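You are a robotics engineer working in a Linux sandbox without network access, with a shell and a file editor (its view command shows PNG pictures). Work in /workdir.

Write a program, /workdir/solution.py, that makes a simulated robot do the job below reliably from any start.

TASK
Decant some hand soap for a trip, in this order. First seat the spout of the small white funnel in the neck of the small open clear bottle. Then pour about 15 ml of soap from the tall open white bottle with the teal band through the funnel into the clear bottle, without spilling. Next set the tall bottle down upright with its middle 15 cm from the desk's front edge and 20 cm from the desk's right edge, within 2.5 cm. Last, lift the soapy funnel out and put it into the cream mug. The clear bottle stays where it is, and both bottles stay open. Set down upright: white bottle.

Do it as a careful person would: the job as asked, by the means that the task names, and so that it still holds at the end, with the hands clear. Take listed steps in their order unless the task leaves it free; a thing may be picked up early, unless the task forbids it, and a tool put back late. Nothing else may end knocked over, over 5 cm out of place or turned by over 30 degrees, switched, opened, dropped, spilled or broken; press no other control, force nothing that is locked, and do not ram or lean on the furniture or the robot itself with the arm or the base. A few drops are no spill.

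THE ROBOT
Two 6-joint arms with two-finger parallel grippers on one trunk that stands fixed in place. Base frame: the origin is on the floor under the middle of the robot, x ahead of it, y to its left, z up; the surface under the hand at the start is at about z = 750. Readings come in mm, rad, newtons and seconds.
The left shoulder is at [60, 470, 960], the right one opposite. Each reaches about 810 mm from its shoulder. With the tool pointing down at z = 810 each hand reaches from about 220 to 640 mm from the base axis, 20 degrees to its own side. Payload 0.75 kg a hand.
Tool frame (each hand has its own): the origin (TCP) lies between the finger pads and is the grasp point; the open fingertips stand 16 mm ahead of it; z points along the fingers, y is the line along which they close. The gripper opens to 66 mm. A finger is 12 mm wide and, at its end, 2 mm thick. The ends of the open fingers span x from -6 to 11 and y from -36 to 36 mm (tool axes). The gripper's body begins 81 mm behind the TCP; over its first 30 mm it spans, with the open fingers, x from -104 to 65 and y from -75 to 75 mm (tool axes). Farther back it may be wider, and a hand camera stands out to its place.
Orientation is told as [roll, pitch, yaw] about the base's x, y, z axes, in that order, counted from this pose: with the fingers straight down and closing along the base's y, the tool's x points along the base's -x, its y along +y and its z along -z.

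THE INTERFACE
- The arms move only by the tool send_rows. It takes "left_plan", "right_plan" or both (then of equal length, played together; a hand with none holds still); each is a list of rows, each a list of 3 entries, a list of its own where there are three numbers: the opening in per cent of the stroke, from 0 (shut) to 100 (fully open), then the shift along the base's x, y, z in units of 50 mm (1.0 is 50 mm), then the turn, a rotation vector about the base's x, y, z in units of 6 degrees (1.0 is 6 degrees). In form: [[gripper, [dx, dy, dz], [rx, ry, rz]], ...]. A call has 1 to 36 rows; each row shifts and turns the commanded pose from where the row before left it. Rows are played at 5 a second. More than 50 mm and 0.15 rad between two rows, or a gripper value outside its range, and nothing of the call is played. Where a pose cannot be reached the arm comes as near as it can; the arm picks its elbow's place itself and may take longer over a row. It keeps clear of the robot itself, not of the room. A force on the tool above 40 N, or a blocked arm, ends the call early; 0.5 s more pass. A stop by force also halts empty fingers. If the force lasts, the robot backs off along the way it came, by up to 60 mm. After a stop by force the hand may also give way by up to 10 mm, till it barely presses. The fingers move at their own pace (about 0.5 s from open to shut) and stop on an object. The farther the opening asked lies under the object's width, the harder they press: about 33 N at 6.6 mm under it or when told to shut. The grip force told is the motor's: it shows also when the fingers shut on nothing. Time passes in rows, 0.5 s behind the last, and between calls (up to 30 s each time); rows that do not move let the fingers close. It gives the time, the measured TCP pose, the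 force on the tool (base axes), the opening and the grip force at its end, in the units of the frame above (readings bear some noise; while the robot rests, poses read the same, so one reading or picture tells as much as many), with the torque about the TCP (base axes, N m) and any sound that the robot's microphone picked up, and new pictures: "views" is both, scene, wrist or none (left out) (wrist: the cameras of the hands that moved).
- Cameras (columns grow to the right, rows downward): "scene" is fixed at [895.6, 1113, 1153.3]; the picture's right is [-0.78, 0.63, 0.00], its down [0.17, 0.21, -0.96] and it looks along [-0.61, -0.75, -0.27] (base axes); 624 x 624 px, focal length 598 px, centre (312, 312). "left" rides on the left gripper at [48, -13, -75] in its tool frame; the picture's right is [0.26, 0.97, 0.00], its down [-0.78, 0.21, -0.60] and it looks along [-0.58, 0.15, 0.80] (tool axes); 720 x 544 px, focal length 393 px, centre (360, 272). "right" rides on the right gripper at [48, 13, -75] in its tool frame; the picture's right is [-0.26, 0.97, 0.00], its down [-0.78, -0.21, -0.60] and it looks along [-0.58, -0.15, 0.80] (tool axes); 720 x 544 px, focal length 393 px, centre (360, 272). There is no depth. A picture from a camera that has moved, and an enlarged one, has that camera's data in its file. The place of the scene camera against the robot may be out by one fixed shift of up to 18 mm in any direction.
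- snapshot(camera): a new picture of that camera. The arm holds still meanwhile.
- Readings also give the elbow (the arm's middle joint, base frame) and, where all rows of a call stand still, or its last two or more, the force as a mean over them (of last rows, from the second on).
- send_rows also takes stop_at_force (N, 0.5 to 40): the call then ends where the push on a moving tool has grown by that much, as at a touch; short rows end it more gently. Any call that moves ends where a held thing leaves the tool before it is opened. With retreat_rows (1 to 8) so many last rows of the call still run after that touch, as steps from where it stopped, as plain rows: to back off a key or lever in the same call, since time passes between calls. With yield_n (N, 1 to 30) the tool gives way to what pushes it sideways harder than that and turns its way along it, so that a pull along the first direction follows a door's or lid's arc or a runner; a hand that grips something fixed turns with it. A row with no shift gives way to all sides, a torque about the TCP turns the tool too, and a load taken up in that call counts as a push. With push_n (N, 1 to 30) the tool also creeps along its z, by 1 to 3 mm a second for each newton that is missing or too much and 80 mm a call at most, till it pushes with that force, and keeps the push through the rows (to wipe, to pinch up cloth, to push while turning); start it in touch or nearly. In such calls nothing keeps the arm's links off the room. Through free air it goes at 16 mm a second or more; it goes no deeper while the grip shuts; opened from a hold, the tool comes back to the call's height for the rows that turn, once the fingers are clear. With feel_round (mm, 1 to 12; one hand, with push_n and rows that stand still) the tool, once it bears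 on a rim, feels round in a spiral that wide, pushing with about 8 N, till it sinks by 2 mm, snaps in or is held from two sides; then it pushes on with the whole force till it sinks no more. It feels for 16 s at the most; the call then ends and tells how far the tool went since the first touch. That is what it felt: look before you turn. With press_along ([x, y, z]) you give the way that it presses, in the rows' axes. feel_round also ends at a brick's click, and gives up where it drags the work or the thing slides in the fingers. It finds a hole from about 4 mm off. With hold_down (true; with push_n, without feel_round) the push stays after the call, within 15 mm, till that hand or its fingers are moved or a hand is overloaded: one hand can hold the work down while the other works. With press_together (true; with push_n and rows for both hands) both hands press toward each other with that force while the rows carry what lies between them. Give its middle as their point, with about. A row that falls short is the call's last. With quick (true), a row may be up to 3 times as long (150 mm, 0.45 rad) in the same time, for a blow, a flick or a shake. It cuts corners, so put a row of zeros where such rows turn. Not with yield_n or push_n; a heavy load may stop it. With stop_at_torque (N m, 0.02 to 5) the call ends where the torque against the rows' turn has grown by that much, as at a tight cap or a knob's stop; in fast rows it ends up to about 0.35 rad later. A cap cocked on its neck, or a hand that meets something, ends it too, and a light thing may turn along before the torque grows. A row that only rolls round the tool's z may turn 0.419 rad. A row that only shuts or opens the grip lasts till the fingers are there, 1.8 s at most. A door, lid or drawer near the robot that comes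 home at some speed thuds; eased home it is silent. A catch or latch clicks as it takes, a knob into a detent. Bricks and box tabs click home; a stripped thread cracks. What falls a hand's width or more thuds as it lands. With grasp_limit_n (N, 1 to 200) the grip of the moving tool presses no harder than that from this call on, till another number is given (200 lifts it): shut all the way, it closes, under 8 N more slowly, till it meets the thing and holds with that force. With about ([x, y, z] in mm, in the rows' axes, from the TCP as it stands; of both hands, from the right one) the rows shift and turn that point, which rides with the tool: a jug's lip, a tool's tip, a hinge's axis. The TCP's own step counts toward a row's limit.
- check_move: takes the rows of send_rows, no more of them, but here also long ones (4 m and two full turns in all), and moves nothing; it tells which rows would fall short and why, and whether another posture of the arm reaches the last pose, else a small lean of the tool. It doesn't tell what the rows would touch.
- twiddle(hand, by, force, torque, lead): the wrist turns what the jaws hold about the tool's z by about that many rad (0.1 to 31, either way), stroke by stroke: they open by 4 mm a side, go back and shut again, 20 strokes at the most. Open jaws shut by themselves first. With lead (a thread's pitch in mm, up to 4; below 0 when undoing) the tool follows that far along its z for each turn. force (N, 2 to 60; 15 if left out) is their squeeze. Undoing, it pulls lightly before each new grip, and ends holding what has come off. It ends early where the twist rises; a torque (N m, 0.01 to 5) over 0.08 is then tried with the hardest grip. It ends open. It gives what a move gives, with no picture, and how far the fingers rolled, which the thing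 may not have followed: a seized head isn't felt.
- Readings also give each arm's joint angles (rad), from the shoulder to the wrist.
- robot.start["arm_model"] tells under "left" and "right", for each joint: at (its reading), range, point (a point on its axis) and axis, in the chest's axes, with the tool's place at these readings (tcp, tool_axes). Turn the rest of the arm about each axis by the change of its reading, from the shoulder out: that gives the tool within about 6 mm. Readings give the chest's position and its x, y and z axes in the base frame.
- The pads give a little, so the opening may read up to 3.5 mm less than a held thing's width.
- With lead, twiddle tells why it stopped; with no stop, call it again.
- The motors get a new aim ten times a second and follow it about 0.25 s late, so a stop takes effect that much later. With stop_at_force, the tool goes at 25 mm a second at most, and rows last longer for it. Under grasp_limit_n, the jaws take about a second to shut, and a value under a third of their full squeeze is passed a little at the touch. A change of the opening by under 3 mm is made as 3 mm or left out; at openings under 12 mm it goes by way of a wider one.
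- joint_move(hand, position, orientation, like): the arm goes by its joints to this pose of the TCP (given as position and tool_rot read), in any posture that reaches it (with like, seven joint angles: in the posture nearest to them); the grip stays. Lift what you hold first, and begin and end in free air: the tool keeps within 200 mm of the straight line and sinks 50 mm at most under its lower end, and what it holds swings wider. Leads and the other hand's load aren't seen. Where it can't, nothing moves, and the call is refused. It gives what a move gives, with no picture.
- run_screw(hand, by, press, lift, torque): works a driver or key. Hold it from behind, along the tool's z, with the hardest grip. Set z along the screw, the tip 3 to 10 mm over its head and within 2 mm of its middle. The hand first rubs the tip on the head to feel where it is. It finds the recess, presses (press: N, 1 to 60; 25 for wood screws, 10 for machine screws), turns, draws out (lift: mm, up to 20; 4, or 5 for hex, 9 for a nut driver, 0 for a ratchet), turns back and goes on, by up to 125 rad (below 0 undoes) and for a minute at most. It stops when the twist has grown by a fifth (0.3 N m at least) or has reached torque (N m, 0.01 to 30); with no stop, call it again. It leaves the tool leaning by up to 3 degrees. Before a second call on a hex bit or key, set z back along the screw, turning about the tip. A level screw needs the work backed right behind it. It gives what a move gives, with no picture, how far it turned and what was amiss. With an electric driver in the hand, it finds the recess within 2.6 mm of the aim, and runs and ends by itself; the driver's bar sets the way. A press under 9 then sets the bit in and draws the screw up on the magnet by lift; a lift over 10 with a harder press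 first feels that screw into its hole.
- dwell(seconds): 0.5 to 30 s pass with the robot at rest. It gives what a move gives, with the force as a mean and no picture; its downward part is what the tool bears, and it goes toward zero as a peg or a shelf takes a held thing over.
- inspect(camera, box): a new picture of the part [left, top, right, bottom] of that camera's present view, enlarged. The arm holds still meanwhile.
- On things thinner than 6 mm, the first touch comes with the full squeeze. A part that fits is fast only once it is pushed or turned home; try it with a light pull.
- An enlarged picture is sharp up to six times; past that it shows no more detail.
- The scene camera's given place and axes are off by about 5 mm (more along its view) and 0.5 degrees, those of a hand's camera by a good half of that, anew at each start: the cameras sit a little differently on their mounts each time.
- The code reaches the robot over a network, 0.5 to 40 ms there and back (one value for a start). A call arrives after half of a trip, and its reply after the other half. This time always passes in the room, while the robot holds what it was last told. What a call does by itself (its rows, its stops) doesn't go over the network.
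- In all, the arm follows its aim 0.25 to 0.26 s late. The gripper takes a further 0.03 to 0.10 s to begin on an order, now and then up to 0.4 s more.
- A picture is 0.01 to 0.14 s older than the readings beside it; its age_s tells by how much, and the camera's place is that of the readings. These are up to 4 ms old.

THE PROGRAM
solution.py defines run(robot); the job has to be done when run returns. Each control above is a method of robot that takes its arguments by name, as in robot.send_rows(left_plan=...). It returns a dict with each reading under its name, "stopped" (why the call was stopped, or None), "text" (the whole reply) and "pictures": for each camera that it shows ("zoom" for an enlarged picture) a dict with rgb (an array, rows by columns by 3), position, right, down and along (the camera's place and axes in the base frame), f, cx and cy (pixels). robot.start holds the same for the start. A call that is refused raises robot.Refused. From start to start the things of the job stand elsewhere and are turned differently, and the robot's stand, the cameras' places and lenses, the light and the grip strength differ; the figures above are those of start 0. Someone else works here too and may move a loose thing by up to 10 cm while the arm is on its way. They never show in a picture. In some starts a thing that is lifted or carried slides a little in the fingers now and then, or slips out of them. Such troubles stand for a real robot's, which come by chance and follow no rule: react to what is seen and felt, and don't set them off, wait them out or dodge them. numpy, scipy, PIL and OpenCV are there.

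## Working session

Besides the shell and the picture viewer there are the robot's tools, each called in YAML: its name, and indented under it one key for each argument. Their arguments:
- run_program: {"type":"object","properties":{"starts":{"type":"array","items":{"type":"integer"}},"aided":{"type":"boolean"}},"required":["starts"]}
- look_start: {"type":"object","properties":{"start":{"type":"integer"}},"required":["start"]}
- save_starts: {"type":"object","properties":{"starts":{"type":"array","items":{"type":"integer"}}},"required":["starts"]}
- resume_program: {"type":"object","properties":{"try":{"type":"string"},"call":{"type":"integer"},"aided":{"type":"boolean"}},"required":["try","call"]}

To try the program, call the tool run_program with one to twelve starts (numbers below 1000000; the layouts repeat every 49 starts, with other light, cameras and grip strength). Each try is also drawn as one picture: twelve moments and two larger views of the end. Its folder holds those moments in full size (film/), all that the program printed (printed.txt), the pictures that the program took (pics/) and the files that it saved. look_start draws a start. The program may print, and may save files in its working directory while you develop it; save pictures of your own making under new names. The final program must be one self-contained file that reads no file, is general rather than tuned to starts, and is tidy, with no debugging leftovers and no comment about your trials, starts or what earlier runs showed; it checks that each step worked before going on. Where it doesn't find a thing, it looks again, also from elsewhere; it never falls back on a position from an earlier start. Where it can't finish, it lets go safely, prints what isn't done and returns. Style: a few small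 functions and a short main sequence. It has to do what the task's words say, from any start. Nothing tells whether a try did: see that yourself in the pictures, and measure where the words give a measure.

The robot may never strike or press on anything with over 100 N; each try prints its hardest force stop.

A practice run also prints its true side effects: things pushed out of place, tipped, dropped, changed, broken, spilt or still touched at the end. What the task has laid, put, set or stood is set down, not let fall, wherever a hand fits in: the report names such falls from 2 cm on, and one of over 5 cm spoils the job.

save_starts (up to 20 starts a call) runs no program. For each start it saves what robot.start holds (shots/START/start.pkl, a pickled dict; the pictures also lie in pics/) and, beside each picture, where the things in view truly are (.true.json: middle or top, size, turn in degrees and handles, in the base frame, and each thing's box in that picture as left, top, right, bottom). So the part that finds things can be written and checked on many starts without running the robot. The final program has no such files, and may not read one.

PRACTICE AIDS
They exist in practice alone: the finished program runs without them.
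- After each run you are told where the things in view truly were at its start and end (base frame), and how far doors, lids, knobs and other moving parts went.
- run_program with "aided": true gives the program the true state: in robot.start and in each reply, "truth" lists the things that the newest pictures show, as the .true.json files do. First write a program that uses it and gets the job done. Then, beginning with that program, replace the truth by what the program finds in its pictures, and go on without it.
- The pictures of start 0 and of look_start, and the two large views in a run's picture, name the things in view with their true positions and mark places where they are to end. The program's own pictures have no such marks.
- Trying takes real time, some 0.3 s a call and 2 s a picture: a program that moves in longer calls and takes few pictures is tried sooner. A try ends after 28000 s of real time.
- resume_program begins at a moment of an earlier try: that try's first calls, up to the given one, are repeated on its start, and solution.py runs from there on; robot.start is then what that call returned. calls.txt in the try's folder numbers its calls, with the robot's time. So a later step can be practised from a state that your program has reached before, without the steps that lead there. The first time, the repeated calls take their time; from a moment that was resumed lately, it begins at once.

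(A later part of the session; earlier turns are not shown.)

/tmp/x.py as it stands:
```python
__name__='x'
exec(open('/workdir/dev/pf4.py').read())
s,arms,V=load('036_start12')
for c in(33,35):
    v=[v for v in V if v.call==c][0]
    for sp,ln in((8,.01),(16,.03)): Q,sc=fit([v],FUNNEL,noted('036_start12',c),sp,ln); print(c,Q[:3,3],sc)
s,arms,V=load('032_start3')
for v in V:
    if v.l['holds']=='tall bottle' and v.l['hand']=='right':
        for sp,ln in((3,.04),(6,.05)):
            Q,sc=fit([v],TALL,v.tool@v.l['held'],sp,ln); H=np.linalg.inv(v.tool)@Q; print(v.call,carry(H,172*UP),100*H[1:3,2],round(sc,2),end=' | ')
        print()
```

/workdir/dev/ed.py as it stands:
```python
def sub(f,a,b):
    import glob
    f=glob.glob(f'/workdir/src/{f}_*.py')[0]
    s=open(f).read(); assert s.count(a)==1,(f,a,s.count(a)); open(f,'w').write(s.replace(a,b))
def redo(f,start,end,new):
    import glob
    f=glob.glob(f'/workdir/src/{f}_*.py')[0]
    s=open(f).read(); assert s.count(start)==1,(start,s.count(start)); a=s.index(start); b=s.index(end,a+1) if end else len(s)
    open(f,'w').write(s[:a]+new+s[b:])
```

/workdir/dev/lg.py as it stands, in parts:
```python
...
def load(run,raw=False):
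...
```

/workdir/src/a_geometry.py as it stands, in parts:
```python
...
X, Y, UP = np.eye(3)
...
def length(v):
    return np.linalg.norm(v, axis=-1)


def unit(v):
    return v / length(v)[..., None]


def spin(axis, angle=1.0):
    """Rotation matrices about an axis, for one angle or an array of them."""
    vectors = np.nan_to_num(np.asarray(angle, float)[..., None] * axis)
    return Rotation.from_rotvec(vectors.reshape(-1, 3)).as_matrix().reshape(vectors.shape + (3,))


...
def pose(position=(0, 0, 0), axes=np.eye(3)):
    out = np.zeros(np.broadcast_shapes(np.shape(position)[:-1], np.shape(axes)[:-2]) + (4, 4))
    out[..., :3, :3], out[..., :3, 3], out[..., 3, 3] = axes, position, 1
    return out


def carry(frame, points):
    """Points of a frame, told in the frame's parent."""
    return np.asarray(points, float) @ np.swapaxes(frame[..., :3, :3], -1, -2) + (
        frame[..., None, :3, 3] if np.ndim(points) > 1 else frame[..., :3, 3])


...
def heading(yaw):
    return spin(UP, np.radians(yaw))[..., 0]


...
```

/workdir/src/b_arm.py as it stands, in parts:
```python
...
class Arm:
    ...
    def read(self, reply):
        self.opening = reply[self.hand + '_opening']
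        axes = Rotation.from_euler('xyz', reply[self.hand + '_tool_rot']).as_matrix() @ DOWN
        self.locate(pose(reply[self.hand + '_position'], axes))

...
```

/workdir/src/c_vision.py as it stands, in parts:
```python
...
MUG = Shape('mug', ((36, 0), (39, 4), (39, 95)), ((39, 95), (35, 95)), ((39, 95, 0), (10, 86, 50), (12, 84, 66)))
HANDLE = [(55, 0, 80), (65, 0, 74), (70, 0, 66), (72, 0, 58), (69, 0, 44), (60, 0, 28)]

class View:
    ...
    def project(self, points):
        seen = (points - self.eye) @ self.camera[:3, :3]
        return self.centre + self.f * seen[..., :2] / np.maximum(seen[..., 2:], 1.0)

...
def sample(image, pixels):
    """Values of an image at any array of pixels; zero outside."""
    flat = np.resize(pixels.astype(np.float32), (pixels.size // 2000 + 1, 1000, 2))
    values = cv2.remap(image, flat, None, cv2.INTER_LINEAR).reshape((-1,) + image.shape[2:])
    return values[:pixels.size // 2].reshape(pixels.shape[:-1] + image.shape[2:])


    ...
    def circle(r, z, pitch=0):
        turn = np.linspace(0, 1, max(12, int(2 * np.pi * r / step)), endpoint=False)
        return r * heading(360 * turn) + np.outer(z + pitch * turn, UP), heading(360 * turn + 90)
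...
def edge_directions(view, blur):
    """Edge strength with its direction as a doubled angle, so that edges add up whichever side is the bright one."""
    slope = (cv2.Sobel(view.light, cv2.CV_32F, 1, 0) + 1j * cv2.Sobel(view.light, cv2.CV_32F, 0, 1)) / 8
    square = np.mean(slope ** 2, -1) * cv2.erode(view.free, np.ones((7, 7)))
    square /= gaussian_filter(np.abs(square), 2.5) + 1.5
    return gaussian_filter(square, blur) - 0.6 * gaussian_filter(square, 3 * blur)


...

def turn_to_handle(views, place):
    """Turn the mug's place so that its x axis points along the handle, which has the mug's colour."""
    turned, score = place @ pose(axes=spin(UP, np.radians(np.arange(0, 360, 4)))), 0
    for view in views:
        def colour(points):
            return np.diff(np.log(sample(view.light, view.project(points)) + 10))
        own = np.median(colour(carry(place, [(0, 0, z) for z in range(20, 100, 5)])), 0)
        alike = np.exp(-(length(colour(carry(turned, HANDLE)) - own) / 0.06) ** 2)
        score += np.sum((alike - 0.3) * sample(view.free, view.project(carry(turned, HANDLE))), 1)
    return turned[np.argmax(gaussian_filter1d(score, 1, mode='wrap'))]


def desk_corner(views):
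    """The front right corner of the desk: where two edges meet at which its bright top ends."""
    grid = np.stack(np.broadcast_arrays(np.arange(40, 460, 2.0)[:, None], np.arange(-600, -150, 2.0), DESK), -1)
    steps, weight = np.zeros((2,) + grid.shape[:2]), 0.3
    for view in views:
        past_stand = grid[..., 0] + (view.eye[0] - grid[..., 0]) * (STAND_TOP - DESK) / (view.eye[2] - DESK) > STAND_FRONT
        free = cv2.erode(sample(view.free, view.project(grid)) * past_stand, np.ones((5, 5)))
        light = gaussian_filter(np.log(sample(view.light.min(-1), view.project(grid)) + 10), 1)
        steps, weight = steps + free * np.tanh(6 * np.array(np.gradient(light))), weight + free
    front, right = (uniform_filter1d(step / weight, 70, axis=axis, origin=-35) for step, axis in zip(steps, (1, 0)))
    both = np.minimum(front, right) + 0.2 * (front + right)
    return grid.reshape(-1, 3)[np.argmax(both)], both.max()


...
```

```bash
cd /workdir; cat src/d_room.py
```

```text
# ---------------------------------------------------------------- the room

# Tool poses (x, y, z, yaw, lean) of the left arm that overlook the desk; the right arm mirrors them. It waits in the last.
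SURVEY = [(300, 90, 1050, -35, -12), (380, 120, 1060, -110, 0), (410, 280, 1070, -70, 8), (330, 270, 1080, 25, -18),
          (400, 430, 1080, -115, -10), (250, 400, 1090, -35, 0)]
YAWS = np.arange(-180.0, 180, 10)
LYING = np.radians(69)  # the tilt of the funnel when it lies on its side
BAND, NECK = 55.0, 171.5  # the heights at which the funnel and the tall bottle are gripped
FIRST_TILT, LAST_TILT = 65, 112  # between these, the tall bottle starts to pour
MOUTH, SEATED = 78.0, 52.0  # the clear bottle's height, and that of the spout's tip when the funnel sits in it


class Room:
    """The arms and the known places of the things; plans ways between them and looks at them."""

    def __init__(self, robot):
        self.robot, self.places, self.origins, self.corner = robot, {}, {}, None
        self.poured, self.tilt = 0.0, FIRST_TILT
        self.left, self.right = self.arms = Arm(robot, 'left'), Arm(robot, 'right')
        self.right.other, self.left.other = self.arms

    def holder(self, shape):
        return next((arm for arm in self.arms if arm.holds is shape), None)

    def clearance(self, arm, balls, skip=()):
        """Least gap between balls and the desk, the stand, the things, the other arm and the desk's crowded back."""
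        other = arm.other
        centres, (x, _, z, radius) = balls[..., :3], np.moveaxis(balls, -1, 0)
        back = self.places[CLEAR][0, 3] if CLEAR in self.places else -np.inf
        gaps = [z - DESK, np.maximum(x - STAND_FRONT, z - STAND_TOP), np.maximum(back + 70 - x, z - DESK - 105),
                np.maximum(back + 150 - x, z - DESK - 210)]
        for shape, place in self.places.items():
            if shape not in skip:
                local = carry(np.linalg.inv(place), centres)
                gaps += [np.hypot(np.maximum(length(local[..., :2] - [out, 0]) - r, 0),
                                  np.maximum(np.abs(local[..., 2] - h / 2) - h / 2, 0)) for r, h, out in shape.bulk]
        if other not in skip:
            gaps += [length(centres - ball[:3]) - ball[3] - 10 for q in (other.q, *other.claim) for ball in other.balls(q)]
        return (np.min(gaps, 0) - radius).min(-1)

    def margin(self, arm, paths, skip=()):
        """How much room paths of tool poses (..., steps, 4, 4) leave, to things and to the arm's limits."""
        q = arm.joints(paths)
        comfort = np.fmin(20 + 100 * arm.ease(q), 27 * q[..., 2] - 7)  # a stretched arm is unsteady
        room = np.minimum(self.clearance(arm, arm.balls(q), skip), comfort).min(-1)
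        return np.where(np.all(np.abs(np.diff(q, axis=-2)) < 0.8, (-1, -2)), room, -99)

    def travel(self, arm, goal, skip=()):
        """Go to a tool pose by the shortest of many ways that leaves room."""
        end = arm.joints(goal)
        if arm.ease(end) < -0.15:
            raise Trouble(f'the {arm.hand} arm does not reach')
        rng = np.random.default_rng(0)
        detours = (rng.normal(size=(160, 2, 6)) * [0.3, 0.25, 0.3, 0, 0, 0] + [0, -0.4, 0.15, 0, 0, 0]) * np.linspace(0, 1.3, 160)[:, None, None]
        vias = arm.q + rng.uniform([0, 0.7], [0.3, 1], (160, 2))[..., None] * (end - arm.q) + detours
        vias = vias[(arm.ease(vias).min(1) > 0) | (np.arange(160) == 0)]
        ways = np.stack(np.broadcast_arrays(arm.q, vias[:, 0], vias[:, 1], end), 1)
        q = np.linspace(ways[:, :-1], ways[:, 1:], 14, axis=2)
        gaps, spans = self.clearance(arm, arm.balls(q), skip), length(np.diff(ways, axis=1)[..., :3])
        best = np.argmin(np.sum(spans * (1 + np.mean(np.maximum(35 - gaps, 0) ** 2, -1) / 10), 1))
        if gaps[best].min() < min(gaps[best, 0, 0], gaps[best, -1, -1], 10) - 5:
            raise Trouble(f'the {arm.hand} arm has no free way')
        arm.glide(ways[best])

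    def ferry(self, arm, goal, skip=()):
        """Go to a tool pose in straight lines, across at the lowest height that leaves room."""
        for lift in range(0, 161, 20):
            way = [arm.pose, raised(arm.pose, lift), raised(goal, lift), goal]
            gap = min(self.margin(arm, np.array(way[::3])[:, None], skip).min() - 3, 12)
            if self.margin(arm, np.vstack([between(a, b, 10) for a, b in zip(way, way[1:])]), skip) > gap:
                for frame in way[1:] if lift else [goal]:
                    arm.move(frame, 14)
                return
        raise Trouble(f'the {arm.hand} arm has no free way')

    def park(self, arm, shift=0, post=SURVEY[-1]):
        x, y, z, yaw, lean = post
        self.travel(arm, pose([x + shift, y * arm.side, z], tool((yaw + shift / 2) * arm.side, lean)))

    def viewpoint(self, arm, target, distance, elevation, cost=lambda yaw: 0):
        """Take a camera to where it has a free sight of a point."""
        yaw, rise, span, off = combinations(YAWS, elevation + np.array([-5, 0, 6, 14]), distance * np.array([1, 1.2, 1.45]), (19, 34))
        axes = tool(yaw, 90 - rise - off)
        sight = np.einsum('nij,nj->ni', axes @ arm.mount[:3, :3], spin(X, np.radians(36.5 - off))[..., 2])
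        frames = pose(target - span[:, None] * sight - axes @ arm.mount[:3, 3], axes)
        line = target - sight[:, None] * np.arange(50, distance, 15)[:, None]
        free = self.clearance(arm, np.concatenate([line, np.zeros_like(line[..., :1])], -1), [CLEAR, FUNNEL])
        room = np.minimum(self.margin(arm, frames[:, None]), free + 5)
        best = np.argmax(np.minimum(room, 30) - 0.5 * np.abs(rise - elevation) - 25 * span / distance - cost(yaw))
        if room[best] < 8:
            raise Trouble(f'the {arm.hand} camera has no place to look from')
        note('viewpoint', arm.hand, yaw[best], rise[best], span[best], off[best], room[best])
        self.travel(arm, frames[best])
        arm.settle()
        return yaw[best]

    def look(self, arm, points=None, spread=0):
        """A new picture of a hand camera, enlarged round some points if given."""
        if points is None:
            reply = self.robot.snapshot(camera=arm.hand)
        else:
            whole = View(self.robot.start['pictures'][arm.hand], arm)
            pixels, size = whole.project(points), np.array(whole.free.shape[::-1])
            border = 10 + 2 * spread * whole.f / length(points - whole.eye).min()
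            box = np.r_[np.clip(pixels.min(0) - border, 0, size - 100), np.clip(pixels.max(0) + border, 100, size)]
            reply = self.robot.inspect(camera=arm.hand, box=box.astype(int).tolist())
        picture = reply['pictures'][arm.hand if points is None else 'zoom']
        arm.locate(picture_pose(picture) @ np.linalg.inv(arm.told_mount))
        return View(picture, arm)

    def place_of(self, shape):
        holder = self.holder(shape)
        return holder.pose @ holder.held if holder else self.places[shape]

    def see(self, arm, shape, spread, lean=0.01, least=0.3):
        """Correct the place of a thing, held or not, with an arm's camera."""
        view, holder = self.look(arm, skin(shape, self.place_of(shape)), spread), self.holder(shape)
        place, score = fit([view], shape, self.place_of(shape), spread, lean)
        if score < 0.4:
            place, score = max((place, score), fit([view], shape, self.place_of(shape), 2 * spread, 3 * lean), key=lambda found: found[1])
        note('see', arm.hand, shape.name, place, score)
        if score < least:
            raise Trouble(f'the {shape.name} is not where it was')
        if holder:
            holder.held = np.linalg.inv(holder.pose) @ place
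        else:
            self.places[shape] = place
        return place


def resting_places(room, shape):
    """Batches of poses in which a thing may be, the usual ones first."""
    x, y = combinations(range(180, 660, 4), range(-380, 540, 4))
    standing = pose(np.c_[x, y, np.full_like(x, DESK)])
    yield np.concatenate([standing, raised(standing, SEATED)]) if shape is FUNNEL and CLEAR in room.places else standing
    if shape is FUNNEL:
        x, y, yaw = combinations(range(180, 660, 6), range(-380, 540, 6), range(0, 360, 15))
        lying = pose(np.c_[x, y, np.full_like(x, DESK + 24)], spin(UP, np.radians(yaw)) @ spin(Y, LYING)) @ pose(-54 * UP)
        yield np.concatenate([lying, pose(lying[::24, :3, 3] * [1, 1, 0] + (DESK + 58) * UP, DOWN)])


def survey(room):
    """Look over the desk, from further places till all things are found. The first time, calibrate the arms."""
    views, missing = [], [shape for shape in (TALL, MUG, FUNNEL, CLEAR) if not room.holder(shape)]
    for shift in (0, 40, -35):
        for arm in room.arms[::-1]:
            room.park(arm)
        for arm, post in itertools.product(room.arms, SURVEY):
            room.park(arm, shift, post)
            views.append(room.look(arm))
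            if arm.holds:
                views[-1].hide(skin(arm.holds, arm.pose @ arm.held))
        if room.corner is None:
            note('calibration', calibrate(room.arms, views), *[np.degrees(arm.offset) for arm in room.arms])
            room.corner, score = desk_corner(views)
            note('corner', room.corner, score)
        while missing and find(room, views, missing[0]):
            missing.pop(0)
        if not missing:
            return
    raise Trouble(f'cannot find the {missing[0].name}')


def find(room, views, shape):
    """Search views for a thing and note its place. A funnel in the air marks the clear bottle."""
    if shape is CLEAR and FUNNEL in room.places and tilt_of(room.places[FUNNEL]) < 1 and room.places[FUNNEL][2, 3] > DESK:
        room.places[CLEAR] = raised(room.places[FUNNEL], -SEATED)
        return True
    for places in resting_places(room, shape):
        place, score = search(views, shape, places)
        note('search', shape.name, place, score)
        if score > 0.2:
            for view in views if shape in (TALL, MUG) else ():
                view.hide(skin(shape, place))
            room.places[shape] = turn_to_handle(views, place) if shape is MUG else place
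            return True
    return False
```

```bash
cd /workdir; cat src/e_steps.py src/f_main.py
```

```text
# ---------------------------------------------------------------- handling

def grips(height, yaw, lean, ahead):
    """Tool poses in a thing's frame that put the middle of the fingers, so far ahead of the TCP, on its axis."""
    return pose(height * UP, tool(yaw, lean)) @ pose([-3.5, 0, -ahead])


def comings(frames):
    """For tool poses at a thing, the paths that come in along the fingers and leave upward."""
    return np.stack([raised(backed(frames, 70), 15), backed(frames, 70), backed(frames, 35), frames, raised(frames, 55)], -3)


def pick(room, arm, shape, grip, width, squeeze):
    """Steer the open hand to a grip on a thing, looking again at each stage, and close it."""
    room.travel(arm, comings(room.places[shape] @ grip)[0])
    standing = tilt_of(room.places[shape]) < 3
    for distance, spread in ((70, 8), (40, 5), (18, 4), (0, 3), (0, 2)):
        place = room.see(arm, shape, spread, 0.01 if standing else spread / 80)
        arm.move(backed(place @ grip, distance), 10, within=4 if distance else 1.2)
    held = np.linalg.inv(arm.pose) @ place
    arm.set_opening(0, squeeze)
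    note('shut', arm.opening, held)
    if abs(arm.opening - width) > 4:
        raise Trouble(f'the fingers missed the {shape.name}')
    arm.holds, arm.held, arm.width = shape, held, arm.opening
    if place[2, 3] < DESK + 20:
        room.origins[shape] = place[:3, 3]
    del room.places[shape]
    arm.move(raised(arm.pose, 40), 5)
    room.see(arm, shape, 3, 0.04)


def release(room, arm, away):
    """Let go of what an arm holds and go to a pose clear of it."""
    room.places[arm.holds], arm.holds = arm.pose @ arm.held, None
    arm.set_opening(arm.opening + 6)
    arm.set_opening(OPEN)
    arm.move(away, 10)


def upright(room, arm, point, turns, skip=()):
    """Of some turns (degrees from the arm's own heading), the roomiest tool pose that stands the held thing on a point."""
    pointing, away = arm.held[2, :2] - arm.held[0, :2], point - arm.shoulder
    yaws = np.radians(turns) + np.arctan2(away[1], away[0]) - np.arctan2(pointing[1], pointing[0])
    frames = pose(point, spin(UP, yaws)) @ np.linalg.inv(arm.held)
    return frames[np.argmax(np.minimum(room.margin(arm, comings(frames), skip), 25) - np.abs(turns) / 30)]


def stand(room, arm, point):
    """Stand what an arm holds on the desk."""
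    room.ferry(arm, upright(room, arm, np.r_[point[:2], DESK + 45], np.arange(-90, -29, 5)))
    with suppress(Trouble):
        room.see(arm, arm.holds, 4, 0.05)
    arm.move(levelled(arm.pose @ arm.held, np.r_[point[:2], DESK + 20]) @ np.linalg.inv(arm.held), 8, within=3)
    arm.move(raised(arm.pose, -27), 3)
    release(room, arm, raised(backed(arm.pose, 70), 10))


def pick_funnel(room, target, tilt, lean_wanted, ahead):
    """Take the funnel with the arm and the grip that leave most room, both here and over a target thing."""
    yaw, lean = np.meshgrid(YAWS, np.arange(10.0, 71, 5))
    choices, options = grips(BAND, yaw, lean, ahead), []
    for arm in room.arms:
        skip = [FUNNEL, arm.other]
        here = room.margin(arm, comings(room.places[FUNNEL] @ choices), skip + [CLEAR] * is_seated(room))
        there = room.margin(arm, comings(raised(room.places[target], SEATED) @ choices), skip + [target]).max(1)
        there = maximum_filter1d(there, tilt // 5 + 1, origin=tilt // 10, mode='nearest')
        space = np.minimum(np.minimum(here, there[:, None]), 25)
        worth = space + here / 10 - 0.15 * np.abs(lean - lean_wanted) + 2 * arm.side
        options.append((worth.max(), space.flat[worth.argmax()], worth.argmax(), arm.side, arm))
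    _, space, best, _, arm = max(options)
    note('funnel grip', arm.hand, yaw.flat[best], lean.flat[best], space)
    if space < 3:
        raise Trouble('the funnel is out of reach')
    room.park(arm.other)
    pick(room, arm, FUNNEL, choices.reshape(-1, 4, 4)[best], 51, 12)
    return arm


def is_seated(room):
    if FUNNEL not in room.places:
        return False
    miss = carry(np.linalg.inv(room.places[CLEAR]), room.places[FUNNEL][:3, 3]) - SEATED * UP
    return bool(length(miss[:2]) < 14 and abs(miss[2]) < 11 and tilt_of(room.places[FUNNEL]) < 14)


# ---------------------------------------------------------------- step 1: the funnel into the neck

def sight_neck(room, arm):
    """The clear bottle's mouth, from two views of the other arm that the funnel's tip ties together."""
    other, views, errors, yaws = arm.other, [], [], []

    def cost(yaw):
        if not yaws:
            return abs(yaw) / 3
        return abs(yaw - yaws[0] - 90 * arm.side) / 6 + 100 * np.cos(np.radians(yaw - yaws[0])) ** 4
    for _ in range(2):
        yaws.append(room.viewpoint(other, carry(room.places[CLEAR], MOUTH * UP), 210, 33, cost))
        views.append(room.look(other, skin(CLEAR, room.places[CLEAR]), 5))
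        room.see(other, FUNNEL, 5, 0.02, least=0.2)
        errors.append(arm.pose[:3, :3] @ arm.held[:3, 3])
    views[0].place(errors[1] - errors[0])
    fits = [fit(views, CLEAR, room.places[CLEAR] @ pose(axes=spin(UP, turn)), 5, 0.012) for turn in range(6)]
    place, score = max(fits, key=lambda found: found[1])
    note('neck', place, score, errors[1] - errors[0])
    if score < 0.25:
        raise Trouble('the clear bottle is not where it was')
    room.places[CLEAR] = place
    return carry(place, MOUTH * UP)


def lower_spout(room, arm, mouth):
    """Steer the spout over the mouth and dip it in; where it lands on the rim, lift it and try again."""
    tip, dip, out = room.place_of(FUNNEL)[:3, 3], 0, mouth - arm.shoulder
    drift = out[:2] * out[2] / length(out[:2]) ** 2  # of a dip, for each mm
    for _ in range(24):
        height = tip[2] - mouth[2]
        aside = (tip - mouth)[:2] + drift * np.clip(height + 1, 0, 5)
        note('miss', aside, height, dip)
        if height < -17:
            return True
        if height < -2.5:
            arm.nudge(tip, np.r_[-0.65 * aside, -min(height + 21, 7)])
            dip = 0
        elif dip or (height < 5.5 and length(aside) < 0.9):
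            dip = -dip or height + 7
            arm.dip(tip, dip)
            dip = max(dip, 0)
        else:
            arm.nudge(tip, np.r_[-0.65 * aside, 0 if 1.5 < height < 4.5 else -min(height - 4, 7)])
        last, tip = tip, room.see(arm.other, FUNNEL, 2.5, least=0.2)[:3, 3]
        if height < -2.5 and last[2] - tip[2] < 1:
            break
    return False


def seat_funnel(room):
    if is_seated(room):
        return
    arm = room.holder(FUNNEL) or pick_funnel(room, CLEAR, 0, 45, 9)
    seat = carry(room.places[CLEAR], SEATED * UP)
    room.travel(arm, raised(upright(room, arm, seat, YAWS, [CLEAR, arm.other]), 66))
    for _ in range(3):
        arm.move(levelled(room.see(arm, FUNNEL, 4, 0.08), seat + 44 * UP) @ np.linalg.inv(arm.held), 6, within=3)
        arm.settle()
        if lower_spout(room, arm, sight_neck(room, arm)):
            break
        arm.move(raised(arm.pose, 25), 5)
    else:
        raise Trouble('the spout does not go into the neck')
    release(room, arm, backed(arm.pose, 60))
    check_seat(room, arm.other)


def check_seat(room, arm):
    room.see(arm, CLEAR, 4)
    room.see(arm, FUNNEL, 4, 0.04)
    if not is_seated(room):
        raise Trouble('the funnel does not sit in the neck')


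# ---------------------------------------------------------------- step 2: pouring

DOSE = 15.0  # ml
FLOOR, RISE = 1.7, 1.84  # the clear bottle's inner floor, and the height of a millilitre in it


def pick_tall(room):
    """Take the tall bottle by its neck, from the side."""
    arm, yaw = room.right, np.arange(-60.0, 71, 5)
    choices = grips(NECK, yaw, 85, 8)
    space = np.minimum(room.margin(arm, comings(room.places[TALL] @ choices), [TALL]), 25)
    best = np.argmax(space - np.abs(yaw - 10) / 10)
    note('tall grip', yaw[best], space[best])
    if space[best] < 3:
        raise Trouble('the tall bottle is out of reach')
    pick(room, arm, TALL, choices[best], 27, 200)
    return arm


def rolled(frame, degrees):
    return frame @ pose(axes=spin(-UP, np.radians(degrees)))


def lip_of(arm):
    """The point of the held tall bottle that it pours over, in its own frame."""
    return 13.5 * unit(arm.held[1, :3] * [1, 1, 0]) + 180 * UP


def tipped(room, arm, yaw, tilts):
    """Tool poses that tip the held tall bottle toward a heading (degrees); at the end only the wrist rolls."""
    lip, tilts = lip_of(arm), np.asarray(tilts, float)
    facing = pose(axes=spin(UP, -np.arctan2(lip[1], lip[0]))) @ pose(-lip)
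    level = pose(carry(room.places[FUNNEL], 58 * UP) + 38 * UP - 3 * heading(yaw), spin(UP, np.radians(yaw)) @ spin(Y, np.pi / 2))
    away = np.multiply.outer(np.maximum(60 - tilts, 0), 0.9 * UP - 1.3 * heading(yaw))
    return pose(away) @ rolled(level @ facing @ np.linalg.inv(arm.held), tilts - 90)


def soap_level(view, earlier, place, amount):
    """Millilitres in the clear bottle: how far up its far wall is tinted since an earlier view of a known amount."""
    heights, away = np.arange(FLOOR + amount * RISE, 55, 0.25), -carry(np.linalg.inv(place), view.eye)
    arc = 11 * heading(np.degrees(np.arctan2(away[1], away[0])) + np.r_[-60:-14:5, 15:61:5])
    now, then = (sample(v.light, v.project(carry(place, arc + heights[:, None, None] * UP))) + 12 for v in (view, earlier))
    tint = np.median(np.log(now / then) @ [-0.5, 1, -0.5], 1)
    return amount + np.argmax(np.r_[0, np.cumsum(np.minimum(tint, 0.12) - 0.04)]) * 0.25 / RISE


def check_grip(room, arm):
    """The neck of the tall bottle has to sit deep in the fingers."""
    room.see(arm, TALL, 4, 0.05)
    note('grip', carry(arm.held, NECK * UP))
    if carry(arm.held, NECK * UP)[0] > 8:
        raise Trouble('the tall bottle has slid in the fingers')


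def aim_lip(room, arm, wanted):
    """Bring the lip of the tall bottle to where a tool pose should have it, as the left camera sees it."""
    for _ in range(4):
        view = room.look(room.left, skin(FUNNEL, raised(room.places[FUNNEL], 60)), 10)
        place, score = fit([view], TALL, room.place_of(TALL), 6, 0.03)
        shift = carry(wanted @ arm.held, lip_of(arm)) - carry(place, lip_of(arm))
        note('lip', carry(place, lip_of(arm)) - carry(room.places[FUNNEL], 58 * UP), shift, tilt_of(place), score)
        if score < 0.25:
            break
        if length(shift) < 4:
            return
        arm.move(pose(shift) @ arm.pose, 3)
        arm.settle()
    raise Trouble('the lip of the tall bottle does not get over the funnel')


def trickle(room, arm):
    """Dip the tall bottle again and again, farther or less far by what came, till the clear bottle holds the dose."""
    bottle, start, step = skin(CLEAR, room.places[CLEAR]), room.poured, 0
    earlier = room.look(room.left, bottle)
    while room.poured < DOSE - 1:
        if room.tilt > LAST_TILT:
            raise Trouble('no more soap comes')
        check_grip(room, arm)
        arm.trace(rolled(arm.pose, step + np.array([3, 6, 6, 6, 6, 3, 0])), rest=29 if room.poured else 10)
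        room.tilt, view = room.tilt + step, room.look(room.left, bottle)
        came = max(soap_level(view, earlier, room.places[CLEAR], start) - room.poured, 0)
        note('dip', room.tilt, tilt_of(arm.pose @ arm.held), came, room.poured + came)
        if room.poured + came < start + 0.4:
            earlier, step = view, 1.5
        else:
            room.poured += came
            step = min(0.9 * (np.sqrt(np.clip(DOSE - room.poured, 0, 4)) - np.sqrt(came)), 0.7) + 0.06 * came


def prepare_pour(room, arm):
    """Choose the heading to pour toward and take the left camera to where it sees the funnel and the clear bottle."""
    yaws, tilts = np.arange(60.0, 141, 5), range(0, 111, 22)
    space = np.array([room.margin(arm, tipped(room, arm, yaw, tilts), [FUNNEL, room.left]) for yaw in yaws])
    yaw = yaws[np.argmax(np.minimum(space, 12) - np.abs(yaws - 100) / 10)]
    note('plan pour', yaw, space.max())
    if space.max() < 0:
        raise Trouble('no room to pour')
    arm.claim = arm.joints(tipped(room, arm, yaw, tilts))
    room.viewpoint(room.left, carry(room.places[CLEAR], 90 * UP), 230, 33, lambda facing: abs(facing + 65) / 3)
    arm.claim = ()
    check_seat(room, room.left)
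    return yaw


def pour(room):
    if room.poured >= DOSE - 1:
        return
    seat_funnel(room)
    room.park(room.left)
    arm = pick_tall(room)
    yaw = prepare_pour(room, arm)
    room.ferry(arm, tipped(room, arm, yaw, 0))
    check_grip(room, arm)
    room.tilt = max(room.tilt - 5, FIRST_TILT)
    try:
        arm.trace(tipped(room, arm, yaw, np.linspace(5, room.tilt, 16)))
        arm.settle()
        check_seat(room, room.left)
        aim_lip(room, arm, tipped(room, arm, yaw, room.tilt))
        trickle(room, arm)
    finally:
        if arm.holds:
            arm.trace(tipped(room, arm, yaw, np.r_[tilt_of(arm.pose @ arm.held) - 6:0:-6, 0]))


# ---------------------------------------------------------------- steps 3 and 4: putting away

def set_down(room):
    arm, goal = room.right, room.corner + [150, 200, 0]
    room.park(room.left)
    if not arm.holds and length(room.places[TALL][:2, 3] - goal[:2]) > 14:
        pick_tall(room)
    if arm.holds:
        stand(room, arm, goal)
        if length(room.see(arm, TALL, 5, 0.02)[:2, 3] - goal[:2]) > 14:
            raise Trouble('the tall bottle stands off its place')
        arm.move(raised(arm.pose, 60))


def over_mug(room, arm, yaw, lean):
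    """Tool poses that hold the middle of the funnel's band at the middle of the mug's rim."""
    return pose(carry(room.places[MUG], 95 * UP), tool(yaw, lean)) @ pose(-carry(arm.held, BAND * UP))


def stow_funnel(room):
    arm = room.holder(FUNNEL) or pick_funnel(room, MUG, 20, 10, 11)
    yaw, lean = combinations(YAWS, range(0, 51, 5))
    frames = over_mug(room, arm, yaw, lean)
    tilt = tilt_of(frames @ arm.held)
    space = np.minimum(room.margin(arm, np.stack([raised(frames, 90), frames], 1), [MUG]), 20)
    best = np.argmax(space - 0.3 * lean - 0.2 * tilt - 3 * np.maximum(tilt - 22, 0) - 5 * length(frames[:, :3, 1] - arm.pose[:3, 1]))
    note('plan mug', yaw[best], lean[best], tilt[best], space[best])
    room.travel(arm, raised(frames[best], 90))
    for height, spread in ((65, 8), (30, 4), (8, 3), (-8 + lean[best] / 8, 2)):
        room.see(arm, MUG, spread)
        arm.move(raised(over_mug(room, arm, yaw[best], lean[best]), height), 8, within=2)
    room.places[FUNNEL], arm.holds = arm.pose @ arm.held, None
    arm.set_opening(arm.opening + 5)
    arm.move(raised(arm.pose, 70), 8)
    arm.set_opening(OPEN)
    room.look(arm)


# ---------------------------------------------------------------- the job

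def recover(room):
    """Get the hands clear, with the tall bottle standing, and find the things again."""
    for arm in room.arms:
        arm.claim = ()
        if arm.holds is TALL:
            stand(room, arm, room.origins[TALL])
        if not arm.holds:
            arm.set_opening(OPEN)
        if arm.pose[2, 3] < DESK + 220:
            with suppress(Trouble):
                arm.move(raised(arm.pose, 50), 10)
    survey(room)


def persist(room, step):
    """Do a step; after trouble, start it again from a new look."""
    for attempt in range(8):
        try:
            if attempt or not room.places:
                recover(room)
            return step(room)
        except Trouble as trouble:
            print(f'{step.__name__}: {trouble}')
            note('TROUBLE', step.__name__, trouble)
    raise Trouble(step.__name__)


def run(robot):
    room = Room(robot)
    try:
        for step in (seat_funnel, pour, set_down, stow_funnel):
            persist(room, step)
            note('DONE', step.__name__)
        for arm in room.arms:
            room.park(arm)
    except Trouble as trouble:
        print('not done:', trouble)
```

```bash
cd /workdir; cat dev/x.py; cat dev/debug.py; cat dev/mk.sh dev/n.sh dev/rs.sh dev/ed.py dev/lg.py dev/pf4.py dev/p13.py dev/ov.py; cat dev/sim2.py; ls runs
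```

```text
exec(open('/workdir/dev/lg.py').read())
import json
for d in sorted(glob.glob('runs/02[5-7]*')+glob.glob('runs/039*')):
    run=d[5:]; s=int(run.split('start')[1])
    try: s,arms,V=load(run)
    except Exception as e: print(run,e); continue
    V=V[:12]
    t=[t for f in glob.glob(f'shots/{s}/pics/*.true.json') for t in json.load(open(f))['things'] if t['name']=='mug'][0]
    c=np.array(t['centre'][:2]+[750.])-19*heading(t['yaw'])
    x,y=combinations(range(-40,41,4),range(-40,41,4)); P,sc=search(V,MUG,pose(c+np.c_[x,y,0*x]))
    for v in V: v.hide(skin(MUG,P))
    Q=turn_to_handle(V,P); print(run,P[:2,3]-c[:2],round(sc,2),t['yaw'],np.degrees(np.arctan2(Q[1,0],Q[0,0])).round())
import pickle,time as _time
np.set_printoptions(precision=1,suppress=True,linewidth=200)
LOG=[]; TRUTH={}; CALLS=[0]
def note(*a):
    def f(v):
        if isinstance(v,np.ndarray) and v.shape==(4,4): return f'{v[:3,3]} ax{(100*v[:2,2])}' + (' z%.2f'%v[2,2] if v[2,2]<.9 else '')
        return f'{v:.2f}' if isinstance(v,(float,np.floating)) else str(v)
    if ROOM and a[0] in ('DONE','neck','TROUBLE','plan pour','plan mug','funnel grip','mark'): STATES[CALLS[0]]=pickle.dumps(state(ROOM[0]))
    NOTES.write(f'{CALLS[0]:3d} '+' '.join(map(f,a))+'\n'); NOTES.flush()
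NOTES=open('notes.txt','w')
NAMES={'small funnel':'funnel','travel spray bottle':'clear','soap refill bottle':'tall','mug':'mug'}
class Spy:
    def __init__(self,robot): self.r=robot; self.start=robot.start; self.Refused=robot.Refused; self.last=None
    def __getattr__(self,n):
        def call(**k):
            r=getattr(self.r,n)(**k); CALLS[0]+=1
            if r.get('stopped'): note('STOPPED',r['stopped'])
            if 'left_position' in r: self.reply=r
            for t in r.get('truth') or []:
                if t['name'] in NAMES:
                    v=(t['centre'],t.get('tilt'))
                    if TRUTH.get(t['name'])!=v: note('      true',NAMES[t['name']],*v)
                    TRUTH[t['name']]=v
            return r
        return call
_View=View
class View(_View):
    def __init__(self,picture,arm):
        super().__init__(picture,arm)
        if picture is not arm.robot.start['pictures'][arm.hand]:
            LOG.append(dict(call=CALLS[0],hand=arm.hand,q=self.q,opening=self.opening,offset=arm.offset,mount=arm.mount,holds=arm.holds and arm.holds.name,held=arm.held,pic=dict(picture,rgb=cv2.imencode('.png',picture['rgb'])[1])))
_run=run
PLAYS=[]
_Arm=Arm
class Arm(_Arm):
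    def play(self,aims,rest=0,**o):
        q0=self.q
        try: super().play(aims,rest,**o)
        finally: PLAYS.append(dict(call=CALLS[0],hand=self.hand,t=self.robot.reply['time_s'],aim=self.aim,q0=q0,q=self.q,slack=self.slack,n=len(aims),rest=rest,force=self.robot.reply[self.hand+'_ft_force'],j=np.array(self.robot.reply[self.hand+'_joint angles'])[JOINTS]+self.offset,opening=self.opening))
ROOM=[]; STATES={}
def state(room):
    d={k:v for k,v in vars(room).items() if k not in('robot','arms','left','right','places','origins')}
    for k in('places','origins'): d[k]={s.name:v for s,v in getattr(room,k).items()}
    return d,[{k:(v and v.name if k=='holds' else v) for k,v in vars(a).items() if k not in('robot','other')} for a in room.arms]
_Room=Room
class Room(_Room):
    def __init__(self,robot): super().__init__(robot); ROOM[:]=[self]
def dump(robot):
    pickle.dump(PLAYS,open('plays.pkl','wb')); pickle.dump((robot.start,STATES),open('states.pkl','wb')); pickle.dump(LOG,open('log.pkl','wb'))
def restore(robot,run,call):
    start,states=pickle.load(open(f'/workdir/runs/{run}/states.pkl','rb')); spy=Spy(robot); spy.start=start; CALLS[0]=call
    room=Room(spy); d,arms=pickle.loads(states[call]); S={s.name:s for s in(FUNNEL,CLEAR,TALL,MUG)}
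    for k in('places','origins'): d[k]={S[n]:v for n,v in d[k].items()}
    vars(room).update(d)
    for a,v in zip(room.arms,arms): vars(a).update(v); a.holds=a.holds and S[a.holds]
    return room
def run(robot):
    try: _run(Spy(robot))
    finally: dump(robot)
#!/bin/sh
cd /workdir; cat src/[a-f]_*.py $1 dev/debug.py > solution.py; python3 -m pyflakes solution.py 2>/dev/null; python3 -c "import solution"
#!/bin/sh
# notes of a run from a call on, compact
awk -v a=${2:-0} -v b=${3:-99999} '$1>=a && $1<=b' /workdir/runs/$1*/notes.txt | sed 's/  */ /g; s/ bottle//; s/\.0\([],]\)/\1/g' | cut -c1-125
#!/bin/sh
# rs.sh RUN CALL 'python statements using room'
cd /workdir; sh dev/mk.sh; cat >> solution.py <<EOF
def run(robot):
    room=restore(robot,'$1',$2)
    try:
        $3
    finally: dump(room.robot)
EOF
def sub(f,a,b):
    import glob
    f=glob.glob(f'/workdir/src/{f}_*.py')[0]
    s=open(f).read(); assert s.count(a)==1,(f,a,s.count(a)); open(f,'w').write(s.replace(a,b))
def redo(f,start,end,new):
    import glob
    f=glob.glob(f'/workdir/src/{f}_*.py')[0]
    s=open(f).read(); assert s.count(start)==1,(start,s.count(start)); a=s.index(start); b=s.index(end,a+1) if end else len(s)
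    open(f,'w').write(s[:a]+new+s[b:])
exec(open('/workdir/dev/h1.py').read().split("def calibrated")[0])
def load(run,raw=False):
    s=int(run.split('start')[1].strip('/')); log=pickle.load(open(f'runs/{run}/log.pkl','rb'))
    rb=Fake(s%49); arms=[Arm(rb,'left'),Arm(rb,'right')]; V=[]
    for a in arms:
        l=[l for l in log if l['hand']==a.hand][0 if raw else -1]; a.offset=l['offset']; a.mount=l['mount']
    for l in log:
        a=arms[l['hand']=='right']; a.q=l['q']+a.offset; a.opening=l['opening']
        v=View(dict(l['pic'],rgb=cv2.imdecode(l['pic']['rgb'],1)),a); v.call=l['call']; v.l=l; V.append(v)
    return s,arms,V
exec(open('/workdir/dev/lg.py').read())
import re
def noted(run,c):
    l=[l for l in open(f'runs/{run}/notes.txt') if l.strip().startswith(f'{c} see')][0]
    n=[float(x) for x in re.findall(r'-?\d+\.\d*',l)]
    ax=np.array([n[3]/100,n[4]/100,0]); ax[2]=np.sqrt(1-ax@ax)
    return pose(n[:3],spin(unit(np.cross(UP,ax)+1e-9),np.arccos(ax[2])))
if __name__=='__main__':
  F2=FUNNEL._replace(profile=((4.8,0),(5.4,25.3),(25.5,51.5),(25.5,58)))
  F3=F2._replace(rims=((25.5,58),(24.7,58)))
  for run,cs,shs in (('036_start12',[69,73,83,88,95,99,113,128,227],(FUNNEL,F2,F3)),('036_start3',[33,37,41,49,56,60,62,144,165],(FUNNEL,F2,F3)),('036_start12',[132,134,136,138,146,157,161,165,212,223],(TALL,)),('036_start3',[147,151,155,161,170,224,235],(TALL,))):
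    s,arms,V=load(run)
    for c in cs:
        v=[v for v in V if v.call==c][0]; P=noted(run,c); o=f'{c} '
        for sh in shs:
            Q,sc=fit([v],sh,P,4,.03); o+=f'{carry(Q,(172 if sh is TALL else 0)*UP)} {100*Q[:2,2]} {sc:.2f} | '
        print(re.sub(' +',' ',o))
exec(open('/workdir/dev/lg.py').read())
s,arms,V=load(sys.argv[1]); cs=list(map(int,sys.argv[2:]))
ims=[cv2.resize(np.clip(v.light[::-1,::-1,::-1]*1.2,0,255).astype(np.uint8),None,fx=.6,fy=.6,interpolation=cv2.INTER_AREA) for c in cs for v in V if v.call==c]
ims+=[0*ims[0]]*(-len(ims)%3 if len(ims)>3 else 0)
cv2.imwrite('dev/m.png',np.vstack([np.hstack(ims[i:i+3]) for i in range(0,len(ims),3)]))
# overlay: ov.py RUN SHAPE calls...
exec(open('/workdir/dev/lg.py').read())
import re
s,arms,V=load(sys.argv[1]); shape=globals()[sys.argv[2]]; cs=list(map(int,sys.argv[3:]))
notes=open(f'runs/{sys.argv[1]}/notes.txt').read().split('\n')
ims=[]
for c in cs:
    v=[v for v in V if v.call==c][0]
    l=[l for l in notes if l.strip().startswith(f'{c} see')][0]
    n=[float(x) for x in re.findall(r'-?\d+\.\d*',l)]
    ax=np.array([n[3]/100,n[4]/100,0]); ax[2]=np.sqrt(1-ax@ax)
    P=pose(n[:3],spin(unit(np.cross(UP,ax)+1e-9),np.arccos(ax[2])))
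    im=np.clip(v.light[:,:,::-1]*1.1,0,255).astype(np.uint8).copy()
    pts,_=outline(shape,carry(np.linalg.inv(P),v.eye),3)
    for p in v.project(carry(P,pts)): cv2.circle(im,tuple(np.rint(p*8).astype(int)),8,(0,0,255),-1,cv2.LINE_AA,3)
    im=im[::-1,::-1]
    ims.append(cv2.resize(im,(720,544)))
ims+=[0*ims[0]]*(len(ims)%2)
cv2.imwrite('dev/m.png',np.vstack([np.hstack(ims[i:i+2]) for i in range(0,len(ims),2)]))
exec(open('/workdir/dev/sim.py').read().split("if __name__")[0])
OUT=[]
def note(*a):
    if a[0].split()[0] in('viewpoint','funnel','plan','tall'): OUT.append(' '.join(f'{v:.0f}' if isinstance(v,float) else str(v)[:1 if i else 7] for i,v in enumerate(a[:5] if a[0]=='viewpoint' else a)))
Room.look=lambda self,arm,points=None,spread=0: View(self.robot.start['pictures'][arm.hand],arm)
def fit(views,shape,place,spread,lean=0): return place,1.0
def soap_level(view,empty,place,a): return R[0].poured+(3 if (R[0].right.pose@R[0].right.held)[2,2]<.1 else 0)
_so=Arm.set_opening
def so(self,mm,squeeze=200):
    _so(self,mm if mm else (51 if squeeze<20 else 27),squeeze)
Arm.set_opening=so
_sr=Kin.send_rows
def sr(self,**k): self.state['time_s']+=1; return _sr(self,**k)
Kin.send_rows=sr
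R=[None]
def setup(s):
    room=R[0]=Room(Kin(s)); P=layout(s)
    for a in room.arms[::-1]: room.park(a)
    room.places={TALL:pose(P['tall']),MUG:pose(P['mug']),CLEAR:pose(P['clear']),FUNNEL:pose(P['funnel'])}; room.corner=P['corner']
    return room
if __name__=='__main__':
  for s in (map(int,sys.argv[1:]) if sys.argv[1:] else range(49)):
    room=setup(s); OUT.clear(); t=time.time()
    try:
        for st in (seat_funnel,pour,set_down,stow_funnel): st(room)
        for a in room.arms: room.park(a)
    except Trouble as e: OUT.append('!! '+st.__name__+' '+str(e))
    print(s,'|'.join(OUT).replace('viewpoi','v'),flush=True)
004_start1
005_start1
006_start1
007_start1
008_start1
009_start2
010_start1
011_start1
012_start1
013_start1
014_start1
015_start1
016_start1
017_start1
018_start1
019_start1
020_start1
021_start1
022_start1
023_start1
024_start1
025_start0
025_start12
025_start15
025_start21
025_start27
025_start3
025_start39
025_start9
026_start12
026_start21
026_start3
027_start20
027_start3
028_start12
028_start3
029_start12
029_start3
030_start3
031_start3
032_start12
032_start3
033_start12
034_start1
035_start1
036_start12
036_start3
037_start3
038_start12
038_start3
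039_start12
039_start3
040_start12
041_start12
042_start12
```

```bash
cd /workdir; cat > dev/x2.py <<'EOF'
exec(open('/workdir/dev/lg.py').read())
import json
ims=[]
for run in ('025_start0','025_start12','025_start21','039_start3'):
    s,arms,V=load(run); V=V[:12]
    t=[t for f in glob.glob(f'shots/{s}/pics/*.true.json') for t in json.load(open(f))['things'] if t['name']=='mug'][0]
    c=np.array(t['centre'][:2]+[750.])-19*heading(t['yaw'])
    row=[]
    for v in V:
        p=v.project(c+50*UP)
        if sample(v.free,p[None])[0]>0 and len(row)<5:
            im=np.clip(v.light[:,:,::-1],0,255).astype(np.uint8).copy()
            for q in v.project(carry(pose(c,spin(UP,np.radians(t['yaw']))),HANDLE)): cv2.circle(im,tuple(np.rint(q).astype(int)),1,(0,0,255),-1)
            im=cv2.getRectSubPix(im,(240,240),tuple(map(float,p))); row.append(im)
    row+=[np.zeros((240,240,3),np.uint8)]*(5-len(row)); ims.append(np.hstack(row))
cv2.imwrite('dev/m.png',np.vstack(ims))
EOF
python3 dev/x2.py
```

```text
Traceback (most recent call last):
  File "/workdir/dev/x2.py", line 5, in <module>
    s,arms,V=load(run); V=V[:12]
             ~~~~^^^^^
  File "<string>", line 6, in load
KeyError: 'offset'
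```

View /workdir/dev/m.png

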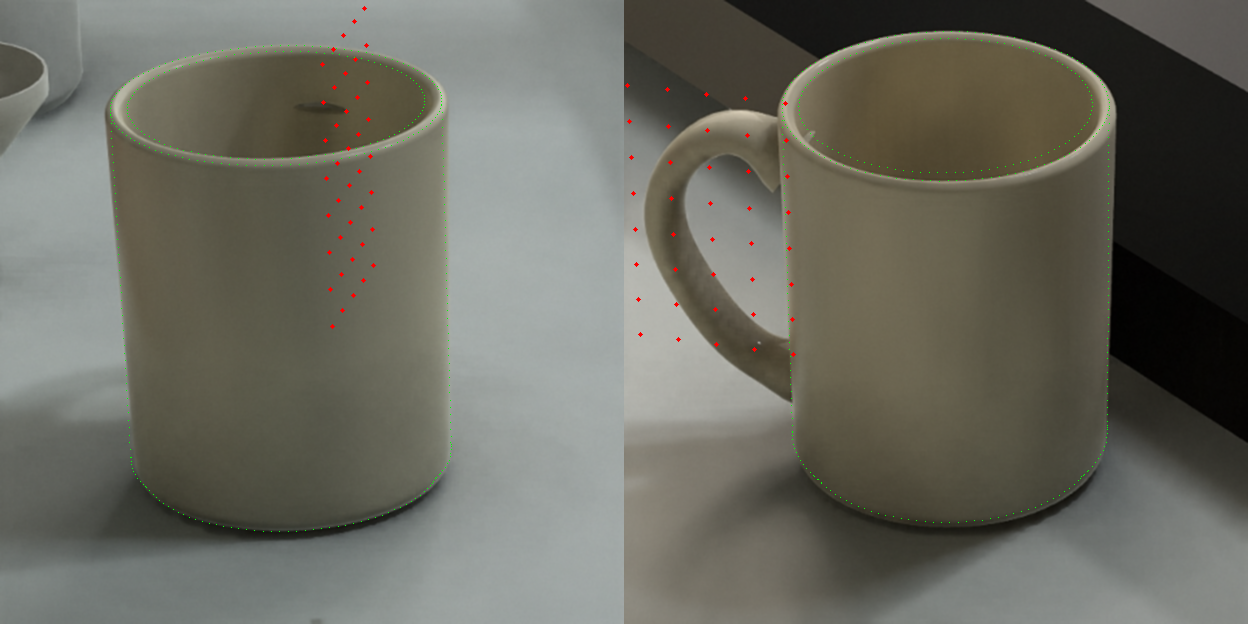

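```bash
cd /workdir; sed -i "s/('025_start0','025_start12','025_start21','039_start3')/('026_start12','026_start21','027_start20','039_start3')/" dev/x2.py; python3 dev/x2.py
```

```text
(no output)
```

View /workdir/dev/m.png

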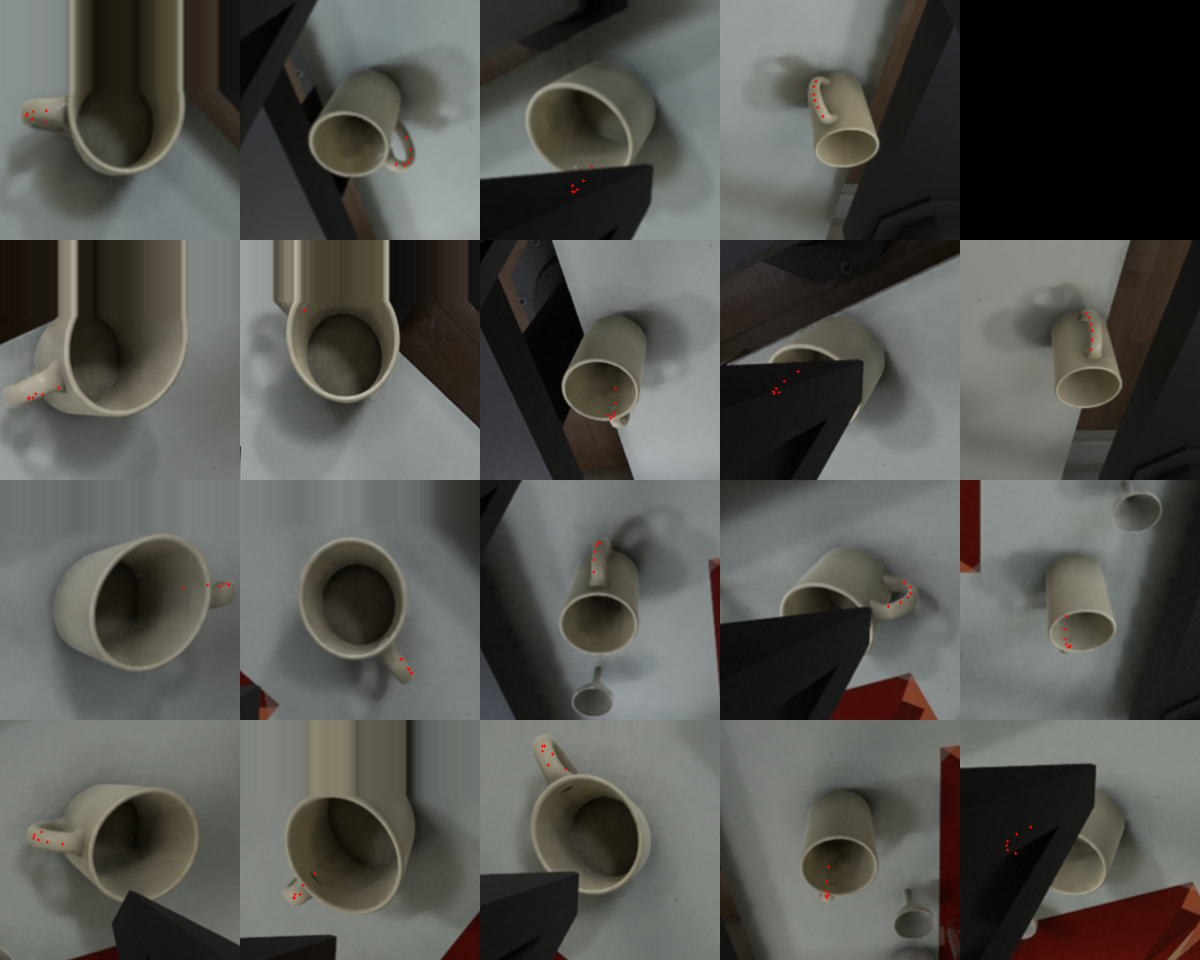

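```bash
cd /workdir; PYTHONPATH=$PYTHONPATH:dev python3 - <<'EOF'
from ed import *
redo('c','def turn_to_handle','def desk_corner','''def turn_to_handle(views, place):
    """Turn the mug's place so that its x axis points along the handle, which shows as two edges side by side."""
    turned, score = place @ pose(axes=spin(UP, np.radians(np.arange(0, 360, 3)))), 0
    for view in views:
        line, field = view.project(carry(turned, HANDLE)), edge_directions(view, 1.5)
        across = unit(np.gradient(line, axis=1) + 1e-9)[..., ::-1] * [1, -1]
        half = across * 6 * view.f / length(view.eye - carry(place, 60 * UP))
        sides = [(sample(field.real, line + s * half) - 1j * sample(field.imag, line + s * half)) * (across @ [1, 1j]) ** 2 for s in (-1, 1)]
        score += np.real(sides).min(0).sum(1)
    return turned[np.argmax(gaussian_filter1d(score, 1, mode='wrap'))]


''')
sub('c','HANDLE = [(55, 0, 80), (65, 0, 74), (70, 0, 66), (72, 0, 58), (69, 0, 44), (60, 0, 28)]','HANDLE = [(46, 0, 81), (52, 0, 81), (58, 0, 79), (65, 0, 74), (70, 0, 66), (72, 0, 56), (69, 0, 44), (62, 0, 31), (52, 0, 21)]')
EOF
cat dev/h1.py | head -20; python3 dev/x.py
```

```text
import os,glob,time; os.chdir('/workdir')
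exec(''.join(open(f).read() for f in sorted(glob.glob('src/[abc]_*.py'))))
from fake import *
from mont import mont
np.set_printoptions(precision=1,suppress=True,linewidth=200)
SH=dict(funnel=FUNNEL,clear=CLEAR,tall=TALL,mug=MUG)
def overlay(v,items,k=1):
    im=cv2.resize(np.clip(v.light[...,::-1],0,255).astype(np.uint8),None,fx=k,fy=k,interpolation=cv2.INTER_CUBIC).copy()
    for shape,f in items:
        pts,_=outline(shape,carry(np.linalg.inv(f),v.eye),2.0)
        for x,y in (v.project(carry(f,pts))+0.5)*k-0.5: cv2.circle(im,(int(round(x)),int(round(y))),1 if k>2 else 0,(0,255,0),-1)
    return im
def calibrated(f):
    s=int(f.split('start')[1].split('/')[0]); log=pickle.load(open(f,'rb'))
    rb=Fake(s%49); arms=[Arm(rb,'left'),Arm(rb,'right')]
    for a,l in zip(arms,log): a.mount=np.linalg.inv(l['pose'])@picture_pose(l['pic'])
    V=[]
    for l in log:
        a=arms[l['hand']=='right']; a.q=l['q']; a.opening=l['opening']; V.append(View(l['pic'],a))
    return s,arms,V,calibrate(arms,V)
025_start0 'offset'
025_start12 'offset'
025_start15 'offset'
025_start21 'offset'
025_start27 'offset'
025_start3 'offset'
025_start39 'offset'
025_start9 'offset'
026_start12 [0. 0.] 0.48 -52.0 -54.0
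026_start21 [-4. -4.] 0.22 -90.0 42.0
026_start3 [4. 0.] 0.37 -112.0 102.0
027_start20 [4. 0.] 0.41 78.0 78.0
027_start3 [0. 0.] 0.44 -112.0 117.0
039_start12 [0. 0.] 0.41 -52.0 -54.0
039_start3 [0. 0.] 0.44 -112.0 156.0
```

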